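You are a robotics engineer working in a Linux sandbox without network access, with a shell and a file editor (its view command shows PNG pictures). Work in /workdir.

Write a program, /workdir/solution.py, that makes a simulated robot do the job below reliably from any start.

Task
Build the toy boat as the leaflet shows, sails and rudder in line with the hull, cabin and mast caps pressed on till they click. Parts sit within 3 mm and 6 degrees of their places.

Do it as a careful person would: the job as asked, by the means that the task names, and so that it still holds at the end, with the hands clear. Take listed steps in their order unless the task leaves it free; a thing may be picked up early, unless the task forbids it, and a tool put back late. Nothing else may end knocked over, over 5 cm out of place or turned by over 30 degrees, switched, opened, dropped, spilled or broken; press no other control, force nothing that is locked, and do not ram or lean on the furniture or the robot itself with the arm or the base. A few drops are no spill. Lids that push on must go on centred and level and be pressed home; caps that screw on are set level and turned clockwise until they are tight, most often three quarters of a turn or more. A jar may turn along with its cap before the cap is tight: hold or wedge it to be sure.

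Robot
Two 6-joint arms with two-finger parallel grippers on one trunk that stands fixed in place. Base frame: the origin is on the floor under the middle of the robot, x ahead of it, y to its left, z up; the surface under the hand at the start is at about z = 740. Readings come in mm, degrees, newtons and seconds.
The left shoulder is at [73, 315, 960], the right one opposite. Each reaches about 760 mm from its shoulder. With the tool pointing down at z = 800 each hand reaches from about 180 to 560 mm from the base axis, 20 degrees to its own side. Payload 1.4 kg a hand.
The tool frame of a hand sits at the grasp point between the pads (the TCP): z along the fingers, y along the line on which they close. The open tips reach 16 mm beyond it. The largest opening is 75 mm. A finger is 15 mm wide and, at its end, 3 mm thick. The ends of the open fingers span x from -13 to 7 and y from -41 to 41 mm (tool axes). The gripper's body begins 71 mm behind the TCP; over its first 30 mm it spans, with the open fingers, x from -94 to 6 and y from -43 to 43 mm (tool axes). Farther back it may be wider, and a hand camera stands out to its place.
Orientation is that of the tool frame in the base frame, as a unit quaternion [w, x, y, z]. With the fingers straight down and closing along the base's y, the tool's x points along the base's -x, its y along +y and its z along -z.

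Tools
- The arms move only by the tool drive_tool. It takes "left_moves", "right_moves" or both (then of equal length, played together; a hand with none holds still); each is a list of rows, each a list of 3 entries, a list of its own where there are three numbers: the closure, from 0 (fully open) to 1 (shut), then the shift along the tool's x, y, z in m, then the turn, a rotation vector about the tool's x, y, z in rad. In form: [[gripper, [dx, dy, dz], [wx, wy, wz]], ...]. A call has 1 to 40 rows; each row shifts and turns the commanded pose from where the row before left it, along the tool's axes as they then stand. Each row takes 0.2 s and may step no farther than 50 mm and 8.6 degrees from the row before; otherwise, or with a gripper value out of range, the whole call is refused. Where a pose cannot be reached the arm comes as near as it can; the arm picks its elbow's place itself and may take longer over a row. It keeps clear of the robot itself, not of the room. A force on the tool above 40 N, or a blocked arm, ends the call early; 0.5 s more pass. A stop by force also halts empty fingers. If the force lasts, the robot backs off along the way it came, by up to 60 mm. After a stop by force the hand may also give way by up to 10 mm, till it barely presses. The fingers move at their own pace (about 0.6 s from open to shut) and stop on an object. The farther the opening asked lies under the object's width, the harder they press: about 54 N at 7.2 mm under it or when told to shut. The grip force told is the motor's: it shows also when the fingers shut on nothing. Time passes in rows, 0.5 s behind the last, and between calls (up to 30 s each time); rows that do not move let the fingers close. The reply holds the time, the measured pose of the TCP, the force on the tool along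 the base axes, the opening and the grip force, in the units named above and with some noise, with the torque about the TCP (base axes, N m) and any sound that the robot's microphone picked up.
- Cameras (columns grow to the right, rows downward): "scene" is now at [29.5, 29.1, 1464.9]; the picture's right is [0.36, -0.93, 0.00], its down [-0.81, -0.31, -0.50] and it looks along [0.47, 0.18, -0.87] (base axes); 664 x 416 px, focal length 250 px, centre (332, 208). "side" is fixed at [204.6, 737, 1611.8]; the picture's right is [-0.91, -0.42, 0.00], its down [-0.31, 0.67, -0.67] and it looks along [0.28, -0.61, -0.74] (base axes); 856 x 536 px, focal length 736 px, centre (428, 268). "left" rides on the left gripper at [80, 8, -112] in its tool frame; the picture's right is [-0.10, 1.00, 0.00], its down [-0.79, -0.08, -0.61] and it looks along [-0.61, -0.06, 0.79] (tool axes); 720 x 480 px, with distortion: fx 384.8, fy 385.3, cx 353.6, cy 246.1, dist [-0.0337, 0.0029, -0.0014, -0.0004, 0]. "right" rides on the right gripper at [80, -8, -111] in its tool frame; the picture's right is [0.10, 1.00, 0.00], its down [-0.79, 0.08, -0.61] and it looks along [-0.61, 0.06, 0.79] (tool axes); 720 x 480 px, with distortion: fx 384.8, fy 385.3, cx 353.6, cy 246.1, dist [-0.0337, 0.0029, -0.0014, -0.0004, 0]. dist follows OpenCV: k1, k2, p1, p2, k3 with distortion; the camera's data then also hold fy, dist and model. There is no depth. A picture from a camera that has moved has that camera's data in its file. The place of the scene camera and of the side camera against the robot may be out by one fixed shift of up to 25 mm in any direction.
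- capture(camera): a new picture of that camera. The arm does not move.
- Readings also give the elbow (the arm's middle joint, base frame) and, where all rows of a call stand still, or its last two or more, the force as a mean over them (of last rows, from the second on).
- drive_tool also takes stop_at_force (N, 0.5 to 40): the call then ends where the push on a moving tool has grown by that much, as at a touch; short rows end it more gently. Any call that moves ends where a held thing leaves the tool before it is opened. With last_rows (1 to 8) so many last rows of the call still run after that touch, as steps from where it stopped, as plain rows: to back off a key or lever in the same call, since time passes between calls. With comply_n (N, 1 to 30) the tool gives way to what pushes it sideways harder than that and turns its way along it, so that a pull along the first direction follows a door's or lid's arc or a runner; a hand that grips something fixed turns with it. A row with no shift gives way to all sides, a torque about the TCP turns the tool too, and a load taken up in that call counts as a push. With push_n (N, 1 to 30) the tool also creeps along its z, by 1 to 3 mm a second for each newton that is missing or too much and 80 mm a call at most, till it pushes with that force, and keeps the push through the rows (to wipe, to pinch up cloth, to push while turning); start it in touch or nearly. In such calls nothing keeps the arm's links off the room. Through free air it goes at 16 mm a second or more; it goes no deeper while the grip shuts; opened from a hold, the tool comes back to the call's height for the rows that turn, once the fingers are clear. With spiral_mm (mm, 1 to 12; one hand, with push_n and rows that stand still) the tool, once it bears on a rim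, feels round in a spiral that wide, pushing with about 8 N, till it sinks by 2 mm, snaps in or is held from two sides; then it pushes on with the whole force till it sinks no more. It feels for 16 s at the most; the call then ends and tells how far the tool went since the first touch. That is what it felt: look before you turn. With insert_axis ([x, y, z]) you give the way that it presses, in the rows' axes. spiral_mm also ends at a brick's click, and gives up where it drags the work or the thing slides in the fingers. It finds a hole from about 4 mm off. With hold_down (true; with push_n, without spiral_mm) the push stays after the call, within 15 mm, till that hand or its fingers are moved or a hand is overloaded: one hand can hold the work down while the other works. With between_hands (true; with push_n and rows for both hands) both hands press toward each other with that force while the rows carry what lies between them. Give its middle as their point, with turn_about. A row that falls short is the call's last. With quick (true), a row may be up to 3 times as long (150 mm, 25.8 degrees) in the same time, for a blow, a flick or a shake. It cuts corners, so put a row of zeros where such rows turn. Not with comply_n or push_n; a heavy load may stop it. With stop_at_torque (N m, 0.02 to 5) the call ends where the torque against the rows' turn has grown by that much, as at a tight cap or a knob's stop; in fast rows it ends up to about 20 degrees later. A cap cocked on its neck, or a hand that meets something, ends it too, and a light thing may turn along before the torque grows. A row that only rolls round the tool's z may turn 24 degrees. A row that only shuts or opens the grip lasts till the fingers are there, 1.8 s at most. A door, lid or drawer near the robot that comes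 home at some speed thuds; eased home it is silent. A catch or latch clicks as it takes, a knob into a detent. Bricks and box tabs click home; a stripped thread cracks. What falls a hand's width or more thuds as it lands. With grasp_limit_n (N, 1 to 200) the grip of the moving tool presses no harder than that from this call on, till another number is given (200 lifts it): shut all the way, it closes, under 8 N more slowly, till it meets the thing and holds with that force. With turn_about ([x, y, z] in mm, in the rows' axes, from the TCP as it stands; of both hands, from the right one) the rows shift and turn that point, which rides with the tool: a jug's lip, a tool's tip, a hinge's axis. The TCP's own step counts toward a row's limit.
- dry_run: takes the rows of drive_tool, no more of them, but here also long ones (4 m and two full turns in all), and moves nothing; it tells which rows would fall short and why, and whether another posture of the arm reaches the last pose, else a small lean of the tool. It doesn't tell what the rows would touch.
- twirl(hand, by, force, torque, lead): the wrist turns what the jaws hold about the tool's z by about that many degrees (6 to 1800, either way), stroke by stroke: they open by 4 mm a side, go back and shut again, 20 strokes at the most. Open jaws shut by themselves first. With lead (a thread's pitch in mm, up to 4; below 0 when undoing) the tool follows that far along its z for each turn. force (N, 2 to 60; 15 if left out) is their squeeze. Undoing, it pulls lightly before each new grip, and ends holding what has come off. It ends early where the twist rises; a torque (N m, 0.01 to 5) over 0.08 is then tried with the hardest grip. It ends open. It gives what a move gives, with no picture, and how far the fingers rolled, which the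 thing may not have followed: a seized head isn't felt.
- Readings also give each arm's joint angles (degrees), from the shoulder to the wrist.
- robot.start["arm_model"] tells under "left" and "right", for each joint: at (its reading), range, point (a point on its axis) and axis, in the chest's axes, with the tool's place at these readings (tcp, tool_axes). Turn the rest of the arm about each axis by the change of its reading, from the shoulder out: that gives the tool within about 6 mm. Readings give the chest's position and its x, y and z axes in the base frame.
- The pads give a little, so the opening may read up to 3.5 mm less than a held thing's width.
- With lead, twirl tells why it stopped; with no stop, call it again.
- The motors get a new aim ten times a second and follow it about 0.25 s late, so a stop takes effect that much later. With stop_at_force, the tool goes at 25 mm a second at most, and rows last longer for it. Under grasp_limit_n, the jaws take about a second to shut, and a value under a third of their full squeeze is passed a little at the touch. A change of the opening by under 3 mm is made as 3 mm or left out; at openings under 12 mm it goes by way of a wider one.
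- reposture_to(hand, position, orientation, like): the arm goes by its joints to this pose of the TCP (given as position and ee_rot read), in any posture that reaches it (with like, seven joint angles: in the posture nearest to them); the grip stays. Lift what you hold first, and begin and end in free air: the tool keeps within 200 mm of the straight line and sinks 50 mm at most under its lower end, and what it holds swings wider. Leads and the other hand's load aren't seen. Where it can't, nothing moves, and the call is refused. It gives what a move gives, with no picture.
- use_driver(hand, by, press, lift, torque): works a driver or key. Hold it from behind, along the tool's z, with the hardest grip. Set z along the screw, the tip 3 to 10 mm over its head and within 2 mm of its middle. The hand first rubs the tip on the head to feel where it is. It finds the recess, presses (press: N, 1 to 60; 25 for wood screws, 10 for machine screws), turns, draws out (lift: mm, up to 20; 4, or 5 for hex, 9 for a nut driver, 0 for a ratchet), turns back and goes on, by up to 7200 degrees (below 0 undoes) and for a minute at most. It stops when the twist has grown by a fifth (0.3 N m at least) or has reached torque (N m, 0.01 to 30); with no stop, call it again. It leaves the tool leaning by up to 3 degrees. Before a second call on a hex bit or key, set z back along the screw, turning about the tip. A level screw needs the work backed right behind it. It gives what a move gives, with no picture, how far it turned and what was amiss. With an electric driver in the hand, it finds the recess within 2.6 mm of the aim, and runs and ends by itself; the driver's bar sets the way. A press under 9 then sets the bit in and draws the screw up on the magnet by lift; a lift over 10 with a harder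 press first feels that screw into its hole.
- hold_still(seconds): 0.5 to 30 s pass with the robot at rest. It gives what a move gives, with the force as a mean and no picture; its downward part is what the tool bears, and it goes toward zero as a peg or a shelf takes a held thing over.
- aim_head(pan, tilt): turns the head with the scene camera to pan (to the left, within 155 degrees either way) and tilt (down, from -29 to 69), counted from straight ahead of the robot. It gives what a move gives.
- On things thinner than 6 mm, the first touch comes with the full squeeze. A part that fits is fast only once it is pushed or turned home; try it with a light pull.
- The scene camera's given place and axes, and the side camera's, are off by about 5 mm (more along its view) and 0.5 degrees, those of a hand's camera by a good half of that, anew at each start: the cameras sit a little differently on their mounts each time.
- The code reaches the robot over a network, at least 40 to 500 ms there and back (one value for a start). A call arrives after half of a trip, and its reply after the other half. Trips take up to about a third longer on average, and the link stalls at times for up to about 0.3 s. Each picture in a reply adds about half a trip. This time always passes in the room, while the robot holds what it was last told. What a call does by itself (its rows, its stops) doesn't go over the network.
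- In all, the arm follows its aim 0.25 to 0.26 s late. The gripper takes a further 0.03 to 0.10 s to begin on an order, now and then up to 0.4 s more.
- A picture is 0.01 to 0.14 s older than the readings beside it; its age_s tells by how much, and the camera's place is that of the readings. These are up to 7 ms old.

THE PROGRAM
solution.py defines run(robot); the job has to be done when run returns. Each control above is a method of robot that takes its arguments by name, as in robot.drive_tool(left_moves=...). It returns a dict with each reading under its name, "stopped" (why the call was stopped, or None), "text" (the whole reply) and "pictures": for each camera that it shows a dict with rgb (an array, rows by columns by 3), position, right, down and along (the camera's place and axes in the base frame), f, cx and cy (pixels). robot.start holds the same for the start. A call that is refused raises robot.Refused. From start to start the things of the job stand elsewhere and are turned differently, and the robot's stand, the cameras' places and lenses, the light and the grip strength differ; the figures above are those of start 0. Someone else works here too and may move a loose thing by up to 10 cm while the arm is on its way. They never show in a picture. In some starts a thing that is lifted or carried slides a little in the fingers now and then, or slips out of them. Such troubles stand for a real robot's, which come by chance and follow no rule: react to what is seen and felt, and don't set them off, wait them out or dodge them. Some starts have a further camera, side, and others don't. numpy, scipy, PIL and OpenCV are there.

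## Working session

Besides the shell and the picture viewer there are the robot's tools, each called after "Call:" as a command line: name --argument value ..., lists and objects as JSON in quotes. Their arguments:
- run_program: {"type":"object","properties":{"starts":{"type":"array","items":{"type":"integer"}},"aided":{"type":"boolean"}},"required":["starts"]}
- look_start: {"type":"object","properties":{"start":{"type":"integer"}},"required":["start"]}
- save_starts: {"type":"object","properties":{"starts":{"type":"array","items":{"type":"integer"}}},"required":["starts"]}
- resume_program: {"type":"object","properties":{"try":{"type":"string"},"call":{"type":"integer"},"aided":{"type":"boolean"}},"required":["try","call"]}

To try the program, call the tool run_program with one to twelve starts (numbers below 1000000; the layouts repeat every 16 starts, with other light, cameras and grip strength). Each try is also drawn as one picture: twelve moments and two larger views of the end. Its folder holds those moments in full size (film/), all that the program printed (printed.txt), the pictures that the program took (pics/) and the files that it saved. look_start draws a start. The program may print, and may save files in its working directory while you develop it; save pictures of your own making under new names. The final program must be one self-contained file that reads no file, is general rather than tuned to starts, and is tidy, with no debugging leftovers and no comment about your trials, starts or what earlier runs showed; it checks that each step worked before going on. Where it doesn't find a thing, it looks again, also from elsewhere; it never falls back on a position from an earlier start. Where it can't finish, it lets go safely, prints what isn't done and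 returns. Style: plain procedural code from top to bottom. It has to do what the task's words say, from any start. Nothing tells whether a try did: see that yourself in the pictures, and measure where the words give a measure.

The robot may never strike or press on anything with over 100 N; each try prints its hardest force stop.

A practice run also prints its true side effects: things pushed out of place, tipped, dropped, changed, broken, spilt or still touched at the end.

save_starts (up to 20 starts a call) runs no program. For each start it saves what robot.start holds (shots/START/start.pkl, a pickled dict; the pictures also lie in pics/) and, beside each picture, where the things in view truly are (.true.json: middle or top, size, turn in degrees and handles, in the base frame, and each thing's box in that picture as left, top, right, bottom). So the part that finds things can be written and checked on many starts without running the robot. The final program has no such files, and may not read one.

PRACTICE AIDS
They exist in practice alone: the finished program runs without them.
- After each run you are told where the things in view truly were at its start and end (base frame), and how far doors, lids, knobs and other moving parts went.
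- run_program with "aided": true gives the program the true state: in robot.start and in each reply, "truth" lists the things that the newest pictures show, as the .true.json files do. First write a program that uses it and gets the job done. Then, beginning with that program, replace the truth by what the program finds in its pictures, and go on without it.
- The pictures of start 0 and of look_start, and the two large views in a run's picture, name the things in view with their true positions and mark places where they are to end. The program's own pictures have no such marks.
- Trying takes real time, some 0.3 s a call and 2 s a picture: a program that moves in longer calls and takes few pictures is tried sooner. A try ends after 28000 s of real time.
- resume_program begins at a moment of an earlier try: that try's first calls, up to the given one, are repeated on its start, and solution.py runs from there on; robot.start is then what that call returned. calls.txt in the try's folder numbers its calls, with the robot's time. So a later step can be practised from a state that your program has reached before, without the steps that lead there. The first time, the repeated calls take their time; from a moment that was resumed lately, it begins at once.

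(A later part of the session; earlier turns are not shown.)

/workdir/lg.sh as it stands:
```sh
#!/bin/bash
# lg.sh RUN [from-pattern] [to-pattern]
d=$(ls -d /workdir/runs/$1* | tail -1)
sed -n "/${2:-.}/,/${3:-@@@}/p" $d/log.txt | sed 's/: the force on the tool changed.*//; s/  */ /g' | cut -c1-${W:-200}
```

```bash
cd /workdir && for r in 022_start19 022_start26; do echo; echo $r; ./lg.sh $r | grep -v 'look v' | grep -v 'says stopped' | grep -v '\] seek' | grep -v 'in hand' | grep -v review | head -230 | cut -c1-110; done
```

```text
022_start19
[1 2] truth mast [391. 514. 827.] -124.0 0
[1 2] truth mast cap [ 609. -132. 750.] -158.0 0
[17 54] == state survey
[19 59] berth [310. 40.] -105.0 20.3 5.8 6.4 False
[26 67] at grip hull [-0. 0.2 0.7 -0.3 -0.3 -0. ]
[27 68] gripped 19.6 20
[33 79] down [309.4 39.1 739.9] 0.1
[36 82] berth [309.5 38.9] -105.4 3.1 4.6 5.2 True
[36 82] == state moor
[36 83] plan ballast right 1.7 [ 0. -10. 0.] 59.6 [ 0. 0. 27.5]
[43 92] at grip ballast [-0.1 0.6 0.4 0.1 -0.1 -0.3]
[44 92] gripped 22.8 23.6
[51 106] off [ 0.3 -2.8] 20.7 0.9 0.0 False [0.5 0.2 0.5]
[55 111] off [ 0. -0.5] 7.7 0.6 0.0 True [0.5 0.2 0.4]
[59 116] off [-0.2 -0.4] 6.8 0.4 0.0 False [0.4 0.2 0.4]
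[62 120] off [ 0.1 -0.3] -4.9 0.4 0.0 False [0.5 0.2 0.4]
[66 125] off [0.7 0.2] -18.4 0.2 0.0 True [0.9 0.2 0.6]
[70 128] seen on ballast hull 47.0 0.90
[70 128] result ballast [-0.5 -0.1] -0.5 0.1 0.0 False
[70 128] == state ballast
[70 128] plan cabin left 2.8 [ 55.6 -0. 171.2] 74.7 [ 0. 0. 11.]
[78 137] at grip cabin [ 1.1 -0.8 1.1 -0. 0.1 -0.1]
[79 138] gripped 43.2 43
[85 152] off [2.2 0.8] 25.5 0.6 0.9 False [0.5 0.2 0.2]
[89 157] off [-1.7 -0.4] 5.2 0.1 -0.5 False [0.4 0.2 0.2]
[93 161] off [-0.5 -0.1] 4.5 0.3 -0.4 False [0.4 0.2 0.2]
[96 165] off [-0.2 -0.5] -0.4 0.2 -0.2 True [0.4 0.2 0.2]
[100 170] off [-0.5 -0.5] 5.4 0.4 -0.1 False [0.4 0.2 0.2]
[104 175] off [0.2 1.1] 4.1 0.2 -0.1 False [0.4 0.2 0.2]
[108 180] off [-0.1 0.5] 3.3 0.2 -0.1 False [0.3 0.2 0.2]
[111 184] off [-0.5 0.8] -0.3 0.2 -0.1 True [0.4 0.2 0.2]
[115 189] off [-0.4 0.1] 4.8 0.2 -0.0 False [0.4 0.2 0.2]
[118 193] off [-0.6 -0.4] -0.4 0.2 0.1 True [0.4 0.2 0.2]
[122 197] off [0.2 1. ] 5.0 0.5 0.1 False [0.4 0.2 0.2]
[126 202] off [ 0. -0.3] 3.8 0.2 0.1 False [0.4 0.2 0.2]
[129 207] off [-0.2 -0.8] -4.3 0.3 0.2 False [0.3 0.2 0.2]
[130 209] says heard: snap
[130 209] pressed [ 0. 0. -3.] [-0.7 0. -2.1] -0.9 [-2.5 3.4 10.5] None
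[131 211] eased [-0.9 -0.3 -1.7] [-2.4 1.6 4.8]
[135 215] seen on cabin hull 256.0 0.97
[135 215] result cabin [-0.4 -0.1] 0.2 0.5 0.1 True
[135 215] == state cabin
[135 215] plan rudder left 4.5 [ 0. -28. 0.] -105.5 [-5. 0. 9.5]
[143 228] at grip rudder [-0.4 -0.1 -0.3 0. -0.3 -0. ]
[144 230] gripped 10.8 11.2
[150 250] off [-0.9 2.9] 24.4 0.2 0.4 False [0.4 0.3 0.3]
[154 256] off [ 1.7 -0.5] 5.4 0.3 -0.3 False [0.4 0.3 0.3]
[158 261] off [ 1.2 -1.5] 3.7 0.3 -0.3 False [0.4 0.3 0.3]
[162 266] off [0.8 0.6] 4.4 0.4 -0.4 False [0.4 0.3 0.3]
[166 272] off [0.3 0.3] 4.3 0.1 -0.0 False [0.4 0.3 0.3]
[169 276] off [-0.2 -0.3] -5.5 0.2 0.0 False [0.4 0.3 0.3]
[173 282] off [0.4 0.5] -19.6 0.3 -0.0 True [0.4 0.3 0.3]
[177 286] seen on rudder hull 124.0 0.93
[177 286] result rudder [0.2 0.3] 0.6 1.2 11.7 False
[177 286] adjust rudder left 2.0 11.7 -0.0
[184 294] at grip rudder [ 0.8 1.1 -0.7 0. -0. -0.1]
[185 295] gripped 11.0 11.2
[186 296] turn 12.3
[188 299] turn 0.5
[191 302] seen on rudder hull 121.0 0.90
[191 302] result rudder [-0.3 0.2] 0.3 0.3 0.4 False
[191 302] == state rudder
[191 303] plan life ring right 2.2 [ 0. -10. 0.] 59.4 [0. 0. 8.8]
[198 311] at grip life ring [ 0.2 0.2 0.7 0.1 -0. 0.3]
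[199 313] gripped 38.6 41.6
[205 330] off [ 1.7 -1.9] 22.7 1.2 0.0 False [0.5 0.3 0.5]
[209 335] off [0.1 2.3] 6.6 0.3 0.0 False [0.4 0.2 0.4]
[213 340] off [-0.2 0.9] 4.3 0.3 0.0 False [0.4 0.2 0.4]
[217 345] off [0. 0.4] 4.2 0.4 0.0 False [0.4 0.2 0.4]
[220 349] off [-0.8 0.4] -6.3 0.4 0.0 False [0.4 0.2 0.4]
[224 355] off [0.5 0.2] -17.6 0.6 0.0 True [0.5 0.2 0.5]
[228 359] seen on life ring hull 119.0 0.94
[228 359] result life ring [-0.8 0.2] 0.0 0.1 0.0 False
[228 359] == state ring
[228 359] plan mast left 0.7 [ 0. -28. 0.] -45.6 [ 0. 0. 105.]
[236 369] at grip mast [ 0.1 -0.2 0.4 -0.1 0.1 0. ]
[237 370] gripped 8.7 9.7
[243 387] off [-5.7 -1.5] 23.9 0.8 0.0 False [0.4 0.2 0.5]
[247 392] off [-0.2 -0.6] 4.7 0.3 0.0 False [0.4 0.2 0.5]
[250 398] off [ 0.4 -0.6] -0.9 0.3 0.0 True [0.5 0.2 0.6]
[254 405] off [-1. -0.7] 4.1 0.4 0.0 False [0.4 0.2 0.5]
[258 411] off [-0.1 -0.8] 4.7 0.2 0.0 False [0.4 0.2 0.5]
[262 417] off [-0.1 -0.8] 4.0 0.1 0.0 False [0.4 0.2 0.5]
[265 422] off [ 0.1 -0.4] -5.4 0.2 0.0 False [0.4 0.2 0.6]
[269 430] off [ 0.3 -0. ] -25.2 0.2 0.0 True [0.6 0.2 0.6]
[273 436] seen on mast hull 221.0 0.95
[273 436] result mast [0.1 0.1] -0.2 0.3 0.0 False
[273 436] == state mast
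[273 436] plan mast left 0.6 [ 0. -20. 0.] -30.5 [ 0. 0. 105.]
[274 441] TROUBLE the left arm has no free way
[274 441] == state trouble
[275 444] plan mast left 0.6 [ 0. -20. 0.] -30.5 [ 0. 0. 105.]
[282 453] at grip mast [ 0.7 -0.8 0.2 0.2 -0.4 0.3]
[283 454] gripped 8.7 9.7
[289 471] off [-4.8 -0.5] 20.5 1.3 0.0 False [0.3 0.2 0.4]
[293 476] off [0.7 0.3] 5.7 0.2 0.0 False [0.3 0.2 0.4]
[297 482] off [0.3 0.3] 4.1 0.2 0.0 False [0.3 0.2 0.3]
[300 487] off [0.3 0.2] -4.9 0.2 0.0 False [0.3 0.2 0.3]
[304 494] off [0. 0.3] -26.3 0.1 0.0 True [0.5 0.2 0.6]
[308 500] seen on mast hull 207.0 0.96
[308 500] result mast [-0.3 0.1] -0.3 0.2 0.0 False
[308 500] == state mast
[308 500] plan red sail left 11.6 [ 36.9 -9.2 148. ] 179.5 [ 0. 0. 94.]
[315 508] at grip red sail [-0.4 -0.2 -0.5 -0.1 -0.1 -0. ]
[316 509] gripped 14.5 16.2
[322 526] off [ 0.3 -0.2] 30.7 0.4 -0.7 False [0.4 0.5 0.4]
[326 532] off [ 0.4 -2.3] 11.8 0.6 -0.4 False [0.4 0.4 0.4]
[330 537] off [0.3 0.2] 13.5 0.1 0.2 False [0.4 0.4 0.4]
[334 542] off [0.4 1.1] 3.2 0.1 0.0 False [0.4 0.4 0.4]
[338 547] off [0.9 0.8] 4.4 0.2 -0.0 False [0.4 0.4 0.4]
[342 552] off [0.9 0.8] 3.6 0.1 -0.1 False [0.4 0.4 0.5]
[346 557] off [ 0.5 -0. ] 2.5 0.1 -0.2 False [0.4 0.4 0.5]
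[349 561] off [-0. 0.5] -4.7 0.1 -0.2 False [0.4 0.4 0.5]
[353 569] off [-0.9 0.4] -48.4 0.2 0.0 False [0.4 0.3 0.5]
[357 578] off [-0.9 0.1] -92.8 0.2 0.2 False [0.3 0.3 0.4]
[361 586] off [-0.8 -0.1] -115.4 0.1 -0.1 True [0.5 0.4 0.5]
[365 592] seen on red sail mast 351.0 0.98
[365 592] result red sail [-0.8 1. ] 0.1 2.2 -60.5 False
[365 592] adjust red sail right 1.1 -60.5 -0.0
[372 600] at grip red sail [-0.3 -0.2 0.8 0.1 0.1 0. ]
[373 601] gripped 14.7 16.2
[374 602] turn -61.3
[376 611] turn -0.2
[379 614] seen on red sail mast 142.0 0.97
[379 614] result red sail [-0.8 0.9] 0.5 1.7 -0.4 False
[379 614] == state sail
[379 614] plan white sail left 5.9 [ 36.9 -9.2 148. ] -150.7 [ 0. 0. 94.]
[388 622] at grip white sail [ 0.5 0. -0.3 -0.1 -0. -0.1]
[389 622] gripped 14.5 16.2
[395 637] off [0.1 0.6] 30.4 0.5 -0.5 False [0.5 0.5 0.4]
[399 642] off [-0.2 -2.2] 12.6 0.4 -0.1 False [0.4 0.4 0.4]
[403 647] off [0.5 0.1] 13.3 0.1 0.2 False [0.4 0.4 0.4]
[407 652] off [0.4 0.9] 4.1 0.3 0.2 False [0.4 0.4 0.4]
[411 656] off [0.2 0.8] 3.1 0.2 0.3 False [0.4 0.4 0.4]
[414 660] off [-0.2 0.6] -5.0 0.4 0.2 False [0.4 0.4 0.4]
[418 668] off [-1. -1.] -49.9 0.3 0.1 False [0.3 0.4 0.4]
[422 677] off [-0.8 0.3] -95.2 0.1 -0.0 False [0.4 0.3 0.4]
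[426 685] off [-0.2 -0.3] -115.1 0.3 -0.1 False [0.4 0.3 0.4]
[430 690] seen on white sail mast 314.0 0.99
[430 690] result white sail [-0.8 0. ] 0.7 2.2 -45.5 False
[430 690] adjust white sail right 1.4 -45.5 0.0
[437 697] at grip white sail [-0.1 -0.3 0.3 0.1 0.1 0.3]
[438 699] gripped 14.7 16.2
[439 700] turn -47.0
[441 709] turn -0.2
[444 712] seen on white sail mast 139.0 0.98
[444 712] result white sail [-1. 0.7] 0.3 2.2 -1.2 False
[444 712] == state sail
[444 712] plan mast cap right 1.0 [ 0. -28. 0.] 29.3 [ 0. 0. 12.5]
[453 718] at grip mast cap [0.5 0.5 0.1 0. 0. 0. ]
[454 719] gripped 16.8 18
[460 731] off [-6.3 0.4] 25.5 1.1 0.0 False [0.7 0.4 0.5]
[464 735] off [-1.8 0.6] 5.0 0.1 0.0 False [0.6 0.3 0.4]
[468 740] off [-0.3 0.2] 3.6 0.1 0.0 False [0.6 0.3 0.4]
[471 744] off [-0.2 -0. ] -6.1 0.1 0.0 False [0.6 0.3 0.4]
[472 746] pressed [ 0. 0. -3.] [-0.2 0.5 -2.7] 0.8 [ 0.1 -0.7 2.1] None
[473 748] pressed [ 0.2 -0.5 -6. ] [ 1.6 2.1 -3.7] -0.1 [-0.2 0. 6.8] None
[474 750] pressed [-1.4 -2.7 -9. ] [ 2.9 2.9 -4.3] -0.8 [-1.1 -1.9 8.1] None
[475 752] pressed [ -4.2 -5.6 -12. ] [ 2.1 2.8 -4.9] -1.3 [-0.1 -0.2 11. ] None
[476 753] pressed [ -6.3 -8.4 -15. ] [ 2.5 3. -5.3] -1.7 [-0.5 -0.1 14. ] None
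[477 755] truth mast [288. -30. 854.] 157.0 5
[477 755] pressed [ -8.8 -11.4 -18. ] [ 2.9 3.4 -5.7] -2.2 [-1. -0.1 14.8] None
[478 757] pressed [-11.7 -14.8 -21. ] [ 3.2 3.8 -6.2] -2.6 [-0.7 -1. 17.9] None
[479 759] pressed [-14.9 -18.7 -24. ] [ 3.1 3.2 -6.6] -3.0 [-1.8 -1.4 18.4] None
[480 761] pressed [-18.1 -21.9 -27. ] [ 2.6 3. -8.2] -4.7 [-2.2 -0.8 18.9] None
[481 763] pressed [-20.6 -24.9 -30. ] [ 2.7 2.2 -9.5] -5.9 [-0.9 -0.4 18.7] None
[482 765] pressed [-23.4 -27.1 -33. ] [ 1.6 1.9 -10.8] -7.3 [-0.5 -1.7 18.7] None
[483 767] pressed [-24.9 -29. -36. ] [ 1.9 2.1 -12.6] -9.1 [-0.6 -1.3 19.7] None
[484 769] says heard: snap
[484 769] pressed [-26.9 -31.1 -39. ] [ 1.7 1.3 -14.5] -11.0 [-1.1 -2.4 20.3] None
[485 771] eased [ 2.1 0.8 -4.3] [-2.3 -2.2 -3.6]
[489 775] seen on mast cap mast 79.0 1.00
[489 775] result mast cap [-4.4 0.4] -0.4 1.8 0.0 True
[489 775] == state cap
[489 775] plan mast cap right 9.4 [ 0. 42. 0.] -60.8 [ 0. 0. 12.5]
[492 779] TROUBLE the mast cap has been moved
[492 779] == state trouble
[492 779] plan mast cap right 1.0 [ 0. -28. 0.] 44.2 [ 0. 0. 12.5]
[498 783] at grip mast cap [ 0.6 0.3 0.1 -0.3 -0.1 0.4]
[499 784] gripped 16.6 18
[505 794] off [-5.7 -1.4] 24.8 1.0 0.0 False [0.7 0.4 0.4]
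[509 798] off [-1.8 -0.9] 6.1 0.1 0.0 False [0.6 0.3 0.4]
[513 802] off [-0.5 -0.2] 2.6 0.3 0.0 False [0.5 0.3 0.4]
[516 806] off [-0. -0.2] -4.2 0.2 0.0 False [0.5 0.3 0.4]
[517 808] pressed [ 0. 0. -3.] [ 0. 0.1 -3.5] 1.9 [0.8 0.5 1.3] None
[518 809] pressed [-0. -0.1 -6. ] [ 1.4 2.2 -4.5] 0.8 [1.7 1.9 5.1] None
[519 811] pressed [-1.5 -2.3 -9. ] [ 2. 2.4 -5.4] -0.0 [1.8 1.6 6.3] None
[520 813] pressed [ -3.5 -4.6 -12. ] [ 2.2 2.6 -6.1] -0.8 [1. 1.7 9.3] None
[521 815] pressed [ -5.7 -7.2 -15. ] [ 2.1 3. -6.7] -1.4 [ 1.2 1.5 10.6] None
[522 817] pressed [ -7.8 -10.2 -18. ] [ 1.8 2.8 -7.1] -1.7 [ 0.8 0.5 12.2] None
[523 819] pressed [ -9.5 -13. -21. ] [ 2.1 3.4 -7.8] -2.4 [ 0.6 0.3 13.2] None
[524 821] pressed [-11.6 -16.3 -24. ] [ 2.1 2.9 -8. ] -2.7 [ 0.1 -1.4 14.8] None
[525 822] pressed [-13.8 -19.2 -27. ] [ 2.6 3.4 -8.8] -3.5 [-0.8 -0.3 15.6] None
[526 824] pressed [-16.4 -22.6 -30. ] [ 2.2 2.5 -9.3] -3.9 [ 1.3 0.1 16.5] None
[527 826] pressed [-18.6 -25.2 -33. ] [ 2.4 2.4 -9.8] -4.4 [-0.6 -0.8 17.5] None
[528 828] pressed [-21. -27.6 -36. ] [ 2.4 2.8 -10.8] -5.4 [-0.3 -1.7 19.3] None
[529 830] says heard: snap
[529 830] pressed [-23.5 -30.4 -39. ] [ 3.5 2.4 -11.7] -6.4 [-0.4 -1. 19.6] None
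[530 832] eased [ 3. 1.6 -6.3] [-3.4 -3.8 -2. ]
[534 836] seen on mast cap mast 75.0 0.97
[534 836] result mast cap [-4.3 0.9] -0.4 1.8 0.0 True
[534 836] == state cap
[540 847] == state park
[540 847] hull True [308.8 40.2 739.9] -105.7 0.1 [2.8 2.7 0.2 0.1 0.1 0.4]
[540 847] rigging block True [438.1 504.6 740. ] -123.1 0.0 [2.9 4.2 0.2 0.1 0.1 0.4]
[540 847] ballast True [303.5 21.5 761.5] 59.2 0.2 [2.8 2.8 0.5 0.9 1.1 0.4]
[540 847] cabin True [303.5 21.1 780.1] 74.5 0.2 [2.8 2.7 0.2 0.1 0.1 0.4]
[540 847] life ring True [331.3 119.8 779.9] 59.4 0.4 [2.7 2.8 0.2 0.4 0.4 0.4]
[540 847] mast cap True [292.5 -26.9 919.7] 44.2 2.5 [2.8 2.7 0.3 0.4 0.5 0.4]
[540 847] mast cap True [320.1 78.2 919.9] 43.8 1.9 [2.7 2.8 0.4 0.4 0.5 0.4]
[540 847] mast True [289. -32. 779.2] -45.7 2.5 [2.8 2.8 0.3 0.2 0.2 0.4]
[540 847] mast True [318.4 74. 779.4] -30.8 1.9 [2.8 2.8 0.3 0.2 0.2 0.4]
[540 847] red sail True [289.9 -31.5 807. ] -106.3 2.9 [2.8 2.8 0.3 0.2 0.2 0.4]
[540 847] white sail True [318.7 74. 806.4] -107.4 2.6 [2.8 2.8 0.3 0.2 0.2 0.6]
[540 847] rudder True [346.1 172.4 780.6] -104.1 3.1 [2.8 2.9 0.3 0.2 0.2 0.8]
[540 847] left [-0.8 2.3 0.4 0.1 -0.5 0.2] [-0.4 0.6 0.2 -1.1 -0.6 1.5] [-1. -2.2 5.2 0.4 0.5 0.1] [1.5 1.8 1.
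[540 847] right [ 5.1 -2.6 -0.1 -0.3 -0.9 0.3] [ 0.7 0.6 0.1 -0.8 1.4 2.8] [ 1.8 -0.1 0.4 0.1 0.1 0.1] [1.5 2.

022_start26
[1 2] truth mast [429. 465. 827.] -61.0 0
[1 2] truth mast cap [446. -27. 750.] 62.0 0
[17 53] == state survey
[17 54] berth [310. 60.] -75.0 17.6 5.8 6.4 False
[23 59] at grip hull [ 1.3 0.5 0.8 -0.2 0.2 -0.1]
[24 60] gripped 19.1 20
[25 62] TROUBLE the hull slipped from the fingers
[25 62] == state trouble
[27 69] berth [310. 60.] -75.0 17.1 5.8 6.4 False
[33 74] at grip hull [ 1. 0.5 1.8 0.1 0. -0. ]
[34 75] gripped 19.1 20
[41 87] down [310.6 58.6 740.9] 0.2
[44 91] berth [310.5 58.7] -75.1 3.6 5.1 5.7 True
[44 91] == state moor
[44 91] plan ballast left 2.4 [ 0. -28. 0.] -60.1 [ 0. 0. 27.5]
[50 97] at grip ballast [ 0.1 -0.2 -1.4 -0.1 0.1 -0.3]
[51 97] gripped 23.0 23.6
[57 111] off [-8.1 2. ] 20.0 1.2 0.0 False [0.7 0.2 0.4]
[61 115] off [3.3 1.3] 6.7 0.6 0.0 False [0.6 0.2 0.3]
[65 120] off [ 0. -1.9] 3.5 0.3 0.0 False [0.5 0.2 0.3]
[69 124] off [-0.3 -1.1] 4.7 0.3 0.0 False [0.5 0.2 0.3]
[73 128] off [ 1.2 -0.7] 3.9 0.0 0.0 False [0.5 0.2 0.3]
[77 132] off [-0.2 0.1] 5.0 0.1 0.0 False [0.5 0.2 0.3]
[80 136] off [-0.7 0.5] -5.3 0.1 0.0 False [0.5 0.2 0.4]
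[84 140] off [-0.2 0.2] -18.0 0.2 0.0 True [1. 0.2 0.6]
[88 143] seen on ballast hull 49.0 0.86
[88 143] result ballast [0.1 0. ] -0.1 0.1 0.0 False
[88 143] == state ballast
[88 143] plan cabin right 4.3 [ 78.9 -0. 161.8] -75.0 [ 0. 0. 11.]
[95 151] at grip cabin [ 1.1 -0.5 1.3 -0.1 -0.3 0.1]
[96 152] gripped 43.0 43
[102 167] off [1.2 1.1] 25.6 0.5 -0.2 False [0.7 0.3 0.2]
[106 172] off [-0.2 -0.8] 4.3 0.5 0.2 False [0.5 0.3 0.2]
[110 177] off [-1. -0.6] 5.0 0.2 0.2 False [0.5 0.2 0.2]
[114 181] off [-1.3 -0.2] 2.8 0.4 0.2 False [0.5 0.2 0.2]
[118 186] off [-0.5 -1.1] 3.8 0.1 -0.1 False [0.4 0.2 0.2]
[122 190] off [ 0.4 -0.8] 2.1 0.4 -0.1 False [0.4 0.2 0.2]
[125 194] off [-0.8 0.2] -3.8 0.2 -0.0 False [0.4 0.2 0.2]
[126 195] pressed [ 0. 0. -3.] [-1. 1.4 -1.1] 0.6 [-1.7 -2.8 5.4] None
[127 196] pressed [ 1. -1.4 -6. ] [-1.2 1.5 -1.4] 0.3 [-2.6 -6.1 10.2] None
[128 198] pressed [ 2.2 -2.9 -9. ] [-1.1 1.6 -2.1] -0.4 [-1.6 -6.9 12.3] None
[129 199] pressed [ 3.3 -4.5 -12. ] [-0.8 1.4 -2.5] -0.8 [-3.9 -6.2 14. ] None
[130 201] pressed [ 4. -6. -15.] [-0.8 2.3 -2.8] -1.1 [-2.2 -6.3 15.2] None
[131 202] pressed [ 4.9 -8.3 -18. ] [-0.7 1.9 -2.8] -1.1 [-2.7 -4.4 14.8] None
[132 203] pressed [ 5.6 -10.2 -21. ] [-1.1 2.2 -3.2] -1.5 [-2.7 -4.9 16.2] None
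[133 205] says heard: snap
[133 205] pressed [ 6.7 -12.4 -24. ] [-0.7 2.8 -3.9] -2.2 [-2.9 -5.9 17.6] None
[134 207] says heard: pop
[134 207] eased [0. 3.2 1.3] [ 2.1 2.4 -1.9]
[138 211] seen on cabin hull 261.0 0.94
[138 211] result cabin [0.2 0.1] 1.3 0.3 0.2 True
[138 211] == state cabin
[138 212] plan rudder left 5.6 [-15.7 0. 179.3] -86.4 [-5. 0. 9.5]
[145 222] at grip rudder [-0.8 -1.3 1.4 -0. 0.1 0.2]
[146 223] gripped 11.3 11.2
[152 243] off [-1.7 -0. ] 23.5 0.6 -0.2 False [0.3 0.3 0.4]
[156 248] off [1.9 1.1] 4.7 0.1 -0.1 False [0.3 0.3 0.4]
[160 254] off [ 1. -2.] 3.1 0.1 0.1 False [0.3 0.3 0.3]
[164 259] off [-0.7 1.2] 4.1 0.2 0.4 False [0.3 0.3 0.4]
[168 264] off [-0.4 0.8] 5.4 0.3 0.1 False [0.3 0.3 0.4]
[171 269] off [-0.5 0.2] -6.5 0.3 0.1 False [0.3 0.3 0.4]
[175 275] off [0. 0.3] -19.4 0.1 0.2 True [0.3 0.3 0.5]
[179 279] seen on rudder hull 128.0 0.90
[179 279] result rudder [-0.4 0.4] 0.1 0.5 -12.0 False
[179 280] adjust rudder left 2.1 -12.0 -0.0
[186 290] at grip rudder [ 1.3 -0.6 -1.3 -0.3 0.1 0.1]
[187 291] gripped 11.0 11.2
[188 292] turn -13.0
[190 296] turn -0.7
[193 298] seen on rudder hull 117.0 0.87
[193 298] result rudder [-0.1 -0. ] 0.3 0.1 -1.1 False
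[193 298] == state rudder
[193 298] plan life ring left 5.1 [ 0. -36. 0.] -74.4 [0. 0. 8.8]
[200 304] at grip life ring [ 0.1 0.4 0.1 -0.2 -0.2 -0. ]
[201 304] gripped 39.3 41.6
[207 322] off [-2.5 -1. ] 19.7 1.3 0.0 False [0.5 0.3 0.2]
[211 328] off [-0.3 -1.2] 6.5 0.1 0.0 False [0.4 0.2 0.2]
[215 333] off [ 1.4 -0. ] 5.8 0.1 0.0 False [0.4 0.2 0.2]
[219 338] off [ 0.7 -0.1] 3.9 0.2 0.0 False [0.4 0.2 0.2]
[222 343] off [0.7 0.2] -4.9 0.1 0.0 False [0.3 0.2 0.2]
[226 348] off [-0.4 -0.7] -18.2 0.3 0.0 True [0.5 0.2 0.3]
[230 353] seen on life ring hull 107.0 0.86
[230 353] result life ring [-0.3 -0.3] 0.1 0.6 0.0 False
[230 353] == state ring
[230 353] plan mast left 0.6 [ 0. -28. 0.] -44.6 [ 0. 0. 105.]
[238 364] at grip mast [-0.6 -0.1 -0.1 0.1 -0.1 0.1]
[239 364] gripped 9.0 9.7
[245 377] off [-2.5 -1.8] 23.3 1.5 0.0 False [0.4 0.3 0.6]
[249 382] off [-2.2 0.1] 5.6 0.5 0.0 False [0.4 0.3 0.6]
[253 387] off [1.1 0.5] 4.8 0.2 0.0 False [0.3 0.3 0.5]
[257 393] off [0.3 0. ] 4.0 0.1 0.0 False [0.3 0.3 0.5]
[260 397] off [ 0.5 -0. ] -6.2 0.1 0.0 False [0.4 0.3 0.6]
[264 405] off [0.6 0.1] -25.2 0.1 0.0 True [0.5 0.2 0.7]
[268 412] seen on mast hull 220.0 0.96
[268 412] result mast [-0.1 0.2] -0.4 0.4 0.0 False
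[268 412] == state mast
[268 413] plan mast left 0.6 [ 0. -20. 0.] -29.5 [ 0. 0. 105.]
[276 424] at grip mast [-0.8 0.3 0.5 0.1 -0.2 0.1]
[277 424] gripped 8.7 9.7
[283 440] off [-0.8 -2.8] 23.3 0.7 0.0 False [0.3 0.2 0.5]
[287 446] off [-2.7 0.4] 5.5 0.6 0.0 False [0.3 0.2 0.5]
[291 451] off [-0.6 -0.2] 3.9 0.2 0.0 False [0.3 0.2 0.4]
[294 456] off [ 0.4 -0.2] -5.0 0.1 0.0 False [0.3 0.2 0.4]
[298 464] off [0.4 0.4] -26.1 0.4 0.0 True [0.6 0.2 0.5]
[302 470] seen on mast hull 189.0 0.95
[302 470] result mast [-0.1 0.4] -0.8 0.2 0.0 False
[302 470] == state mast
[302 470] plan red sail left 1.9 [ 6.8 -27.4 27.4] -74.6 [ 0. 0. 94.]
[312 479] at grip red sail [-0.3 -0.8 -1.5 -0.1 -0.1 -0. ]
[313 480] gripped 14.5 16.2
[319 495] off [-4.8 -1.9] 30.3 2.0 1.0 False [0.5 0.5 0.5]
[323 500] off [-2.8 -1.4] 12.2 0.6 0.6 False [0.5 0.5 0.5]
[327 505] off [-0.1 -0.8] 13.7 0.1 -0.0 False [0.5 0.5 0.5]
[331 509] off [0.1 1.2] 5.2 0.2 0.1 False [0.5 0.4 0.5]
[335 513] off [-0.1 -0.6] 4.7 0.1 -0.1 False [0.5 0.6 0.5]
[338 517] off [0. 0.2] -5.6 0.2 0.1 False [0.5 0.5 0.5]
[342 530] off [-0.6 1.7] -48.4 0.1 0.3 False [0.4 0.4 0.5]
[346 538] off [-1.9 1.9] -92.0 0.5 0.0 False [0.5 0.4 0.5]
[350 546] off [-2.2 1.7] -114.6 0.0 -0.1 True [0.5 0.4 0.5]
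[354 550] seen on red sail mast 210.0 0.88
[354 550] result red sail [-0.6 0.2] 0.3 2.4 0.4 False
[354 550] == state sail
[354 551] plan white sail left 1.5 [ 6.8 -27.4 27.4] -74.9 [ 0. 0. 94.]
[362 559] at grip white sail [ 1.1 -0.7 0.3 -0.1 -0.2 0.1]
[363 559] gripped 14.5 16.2
[369 574] off [4.5 0.9] 30.9 1.3 1.4 False [0.6 0.4 0.5]
[373 578] off [-3. -0.2] 14.1 0.5 0.8 False [0.6 0.3 0.4]
[377 583] off [-0.7 -0. ] 12.2 0.1 0.3 False [0.6 0.3 0.4]
[381 587] off [-0.4 0.5] 3.0 0.2 0.2 False [0.6 0.3 0.4]
[384 592] off [-0. -0.1] -5.0 0.2 0.0 False [0.6 0.3 0.4]
[388 599] off [1. 0.8] -47.5 0.1 0.0 False [0.6 0.3 0.5]
[392 605] off [0.8 0.7] -93.2 0.4 -0.2 False [0.5 0.3 0.5]
[396 612] off [-0.5 -0.4] -115.1 0.1 -0.3 True [0.5 0.3 0.5]
[400 616] seen on white sail mast 210.0 0.91
[400 616] result white sail [-0.4 0.1] -0.1 2.5 1.5 False
[400 616] == state sail
[400 617] plan mast cap right 1.0 [ 0. -20. 0.] 45.3 [ 0. 0. 12.5]
[407 623] at grip mast cap [ 0.1 -0.2 1.1 0.1 -0.2 -0.3]
[408 624] gripped 16.6 18
[414 635] off [-6.9 -3.7] 26.6 0.2 0.0 False [0.7 0.4 0.5]
[418 640] off [1. 0.5] 5.1 1.4 0.0 False [0.5 0.3 0.4]
[422 644] off [1.6 1.3] 5.3 0.4 0.0 False [0.5 0.3 0.4]
[426 649] off [-0.8 0.9] 4.6 0.3 0.0 False [0.5 0.3 0.4]
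[430 653] off [0.6 0.4] 3.9 0.3 0.0 False [0.4 0.3 0.4]
[433 658] off [0.3 0.1] -5.6 0.4 0.0 False [0.5 0.3 0.4]
[434 660] pressed [ 0. 0. -3.] [-0.2 -0.2 -2.8] 1.2 [0.3 0.4 1.7] None
[435 662] pressed [ 0.2 0.2 -6. ] [ 2.6 1.7 -4.5] -0.5 [1.4 2.9 8.6] None
[436 663] pressed [-2.4 -1.5 -9. ] [ 2.3 2.1 -5. ] -1.0 [ 1.8 1. 11.2] None
[437 665] pressed [ -4.7 -3.6 -12. ] [ 2.5 2.9 -5.7] -1.7 [-0.2 0.2 13.4] None
[438 666] says heard: snap
[438 666] pressed [ -7.2 -6.5 -15. ] [ 2.5 2.7 -7.1] -3.1 [ 0.5 -0.4 15.3] None
[439 669] eased [ 4.2 1.7 -5. ] [-2.3 -3. -0.1]
[443 672] seen on mast cap mast 81.0 0.95
[443 672] result mast cap [-4.2 -0.9] -0.4 1.8 0.0 True
[443 672] == state cap
[443 673] plan mast cap left 1.0 [ 0. -20. 0.] -29.8 [ 0. 0. 12.5]
[450 679] at grip mast cap [ 0.5 0.8 -0.3 -0.3 0.1 -0. ]
[451 680] gripped 16.8 18
[457 691] off [ 4.1 -7.2] 25.0 0.2 0.0 False [0.7 0.4 0.5]
[461 696] off [-1.5 -0.3] 4.6 0.2 0.0 False [0.6 0.3 0.4]
[465 700] off [1.7 1.3] 5.1 0.3 0.0 False [0.5 0.3 0.4]
[469 705] off [-1.9 0.9] 2.7 0.2 0.0 False [0.5 0.3 0.4]
[473 709] off [ 1.1 -0.2] 4.9 0.2 0.0 False [0.5 0.3 0.4]
[477 713] off [-0.5 0.1] 3.2 0.2 0.0 False [0.5 0.3 0.4]
[480 716] off [0.2 0.2] -3.9 0.3 0.0 False [0.5 0.3 0.4]
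[484 722] off [ 5.2 -3.3] -9.1 0.8 0.0 False [0.6 0.4 0.4]
[485 725] pressed [ 0. 0. -3.] [ 2.9 -3.3 -1.3] -0.7 [ 0.9 -0.2 9.8] None
[486 727] pressed [-2.9 3.3 -6. ] [ 4.6 -3.7 -2.1] -1.6 [ 0.6 -0.7 14.9] None
[487 729] pressed [-7.4 7. -9. ] [ 4.7 -3.2 -2.6] -2.1 [ 0.9 0.2 16.2] None
[488 731] pressed [-12.1 10.2 -12. ] [ 3.8 -2.1 -3. ] -2.4 [ 1.4 -0.1 16.7] None
[489 733] pressed [-15.9 12.4 -15. ] [ 4.5 -2.6 -4. ] -3.5 [ 0.2 0.9 19.4] None
[490 735] pressed [-20.4 15. -18. ] [ 2.5 -1.9 -5.1] -4.5 [ 0.8 1. 19.4] None
[491 737] pressed [-22.9 16.8 -21. ] [ 2.7 -2.2 -6.9] -6.4 [ 1.4 0. 19.9] None
[492 739] says heard: snap
[492 739] pressed [-25.6 19.1 -24. ] [ 1.9 -1.1 -9.9] -9.3 [ 0.4 0.6 20. ] None
[493 741] eased [ 4.2 -3.5 -3. ] [-1.6 1. 1.5]
[497 745] seen on mast cap mast 77.0 1.00
[497 745] result mast cap [-4.7 -0.6] -0.4 2.1 0.0 True
[497 745] == state cap
[503 754] == state park
[503 754] hull True [312.7 61.1 740. ] -74.8 0.2 [2.7 2.7 0.2 0.1 0.1 0.4]
[503 754] rigging block True [468.5 503.4 740. ] -61.0 0.1 [3.7 3.3 0.2 0.1 0.1 0.5]
[503 754] ballast True [318.1 41.8 761.9] -59.9 0.2 [2.8 2.7 0.3 1. 1. 0.4]
[503 754] cabin True [318.1 41.9 781.5] -74.7 0.4 [2.7 2.7 0.2 0.1 0.1 0.4]
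[503 754] life ring True [290.7 140.4 779.8] -74.7 0.6 [2.7 2.7 0.2 0.4 0.4 0.4]
[503 754] mast cap True [333. -5.5 920.4] 44.9 2.4 [2.8 2.7 0.3 0.4 0.4 0.4]
[503 754] mast cap True [301.9 99.8 920. ] -29.9 2.3 [2.7 2.7 0.3 0.4 0.4 0.4]
[503 754] mast True [332.5 -11.3 779.5] -44.8 2.4 [2.7 2.8 0.3 0.2 0.2 0.4]
[503 754] mast True [304. 94.7 779.2] -29.6 2.3 [2.7 2.7 0.3 0.2 0.2 0.4]
[503 754] red sail True [332.9 -10.7 806.9] -75.8 3.0 [2.7 2.7 0.3 0.2 0.2 0.4]
[503 754] white sail True [303.6 94.9 806.1] -76.2 2.9 [2.7 2.7 0.3 0.2 0.2 0.4]
[503 754] rudder True [276.9 193.4 780.4] -74.0 2.1 [2.7 2.8 0.3 0.2 0.3 1.1]
[503 754] left [-9.6 0.8 2.1 -0.1 -0.4 0.1] [-0.2 0.5 -0. -3.4 -0.8 -1.3] [ 2.8 -1.2 -0. 0. 0. -0.3] [1.5 1.6 
[503 754] right [ 2.9 -2.9 2.8 -0.4 -0.7 -0.2] [-0.4 0.7 0.3 -0.9 -1.9 -0.9] [ 0.8 -1.9 3.5 -0. 0. -0.1] [1.7 
```

```bash
cd /workdir && grep -h -o 'heard[^/]*' runs/*/log.txt | sort | uniq -c; grep -n 'heard' runs/*/log.txt | grep -v 'heard: snap$' | cut -c1-200 | head -20; for f in runs/02[12]*/log.txt runs/01[789]*/log.txt; do echo $f; grep -h 'eased\|result cabin' $f | cut -c1-100; done
```

```text
      1 heard: pop
     21 heard: snap
      1 heard: thud, thud
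runs/019_start11/log.txt:94:[403 550]   says heard: thud, thud
runs/022_start26/log.txt:113:[134 207]   says heard: pop
runs/021_start2/log.txt
[394 522] eased [ 0.   0.4 -1.6] [-3.5 -4.6  1.1]
[398 526] result cabin [ 0. -0.] 0.2 1.0 -0.2 True
[705 1007] eased [ 0.8  0.3 -4.4] [-1.2 -2.3 -3. ]
[757 1086] eased [ 1.4  1.7 -4.8] [-2.7 -2.7 -2.4]
runs/022_start19/log.txt
[131 211] eased [-0.9 -0.3 -1.7] [-2.4  1.6  4.8]
[135 215] result cabin [-0.4 -0.1] 0.2 0.5 0.1 True
[485 771] eased [ 2.1  0.8 -4.3] [-2.3 -2.2 -3.6]
[530 832] eased [ 3.   1.6 -6.3] [-3.4 -3.8 -2. ]
runs/022_start21/log.txt
[108 168] eased [ 0.7  0.3 -1.4] [-2.1 -1.4  6.7]
[112 172] result cabin [-0.3 -0. ] 0.1 0.7 0.3 True
[1176 1481] eased [ 1.7  1.5 -3.1] [-1.8 -2.2 -1.7]
[1229 1564] eased [ 5.9  1.3 -4.4] [-1.3 -3.3 -1.5]
runs/022_start26/log.txt
[134 207] eased [0.  3.2 1.3] [ 2.1  2.4 -1.9]
[138 211] result cabin [0.2 0.1] 1.3 0.3 0.2 True
[439 669] eased [ 4.2  1.7 -5. ] [-2.3 -3.  -0.1]
[493 741] eased [ 4.2 -3.5 -3. ] [-1.6  1.   1.5]
runs/017_start11/log.txt
[110 209] result cabin [ 0.3 -0.1] 0.3 0.5 -0.5 True
runs/017_start2/log.txt
[137 260] result cabin [0.3 0. ] 0.5 0.9 -0.5 True
runs/017_start4/log.txt
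[105 202] result cabin [ 0. -0.] 0.4 0.4 -0.3 True
runs/017_start8/log.txt
runs/018_start4/log.txt
runs/019_start11/log.txt
```

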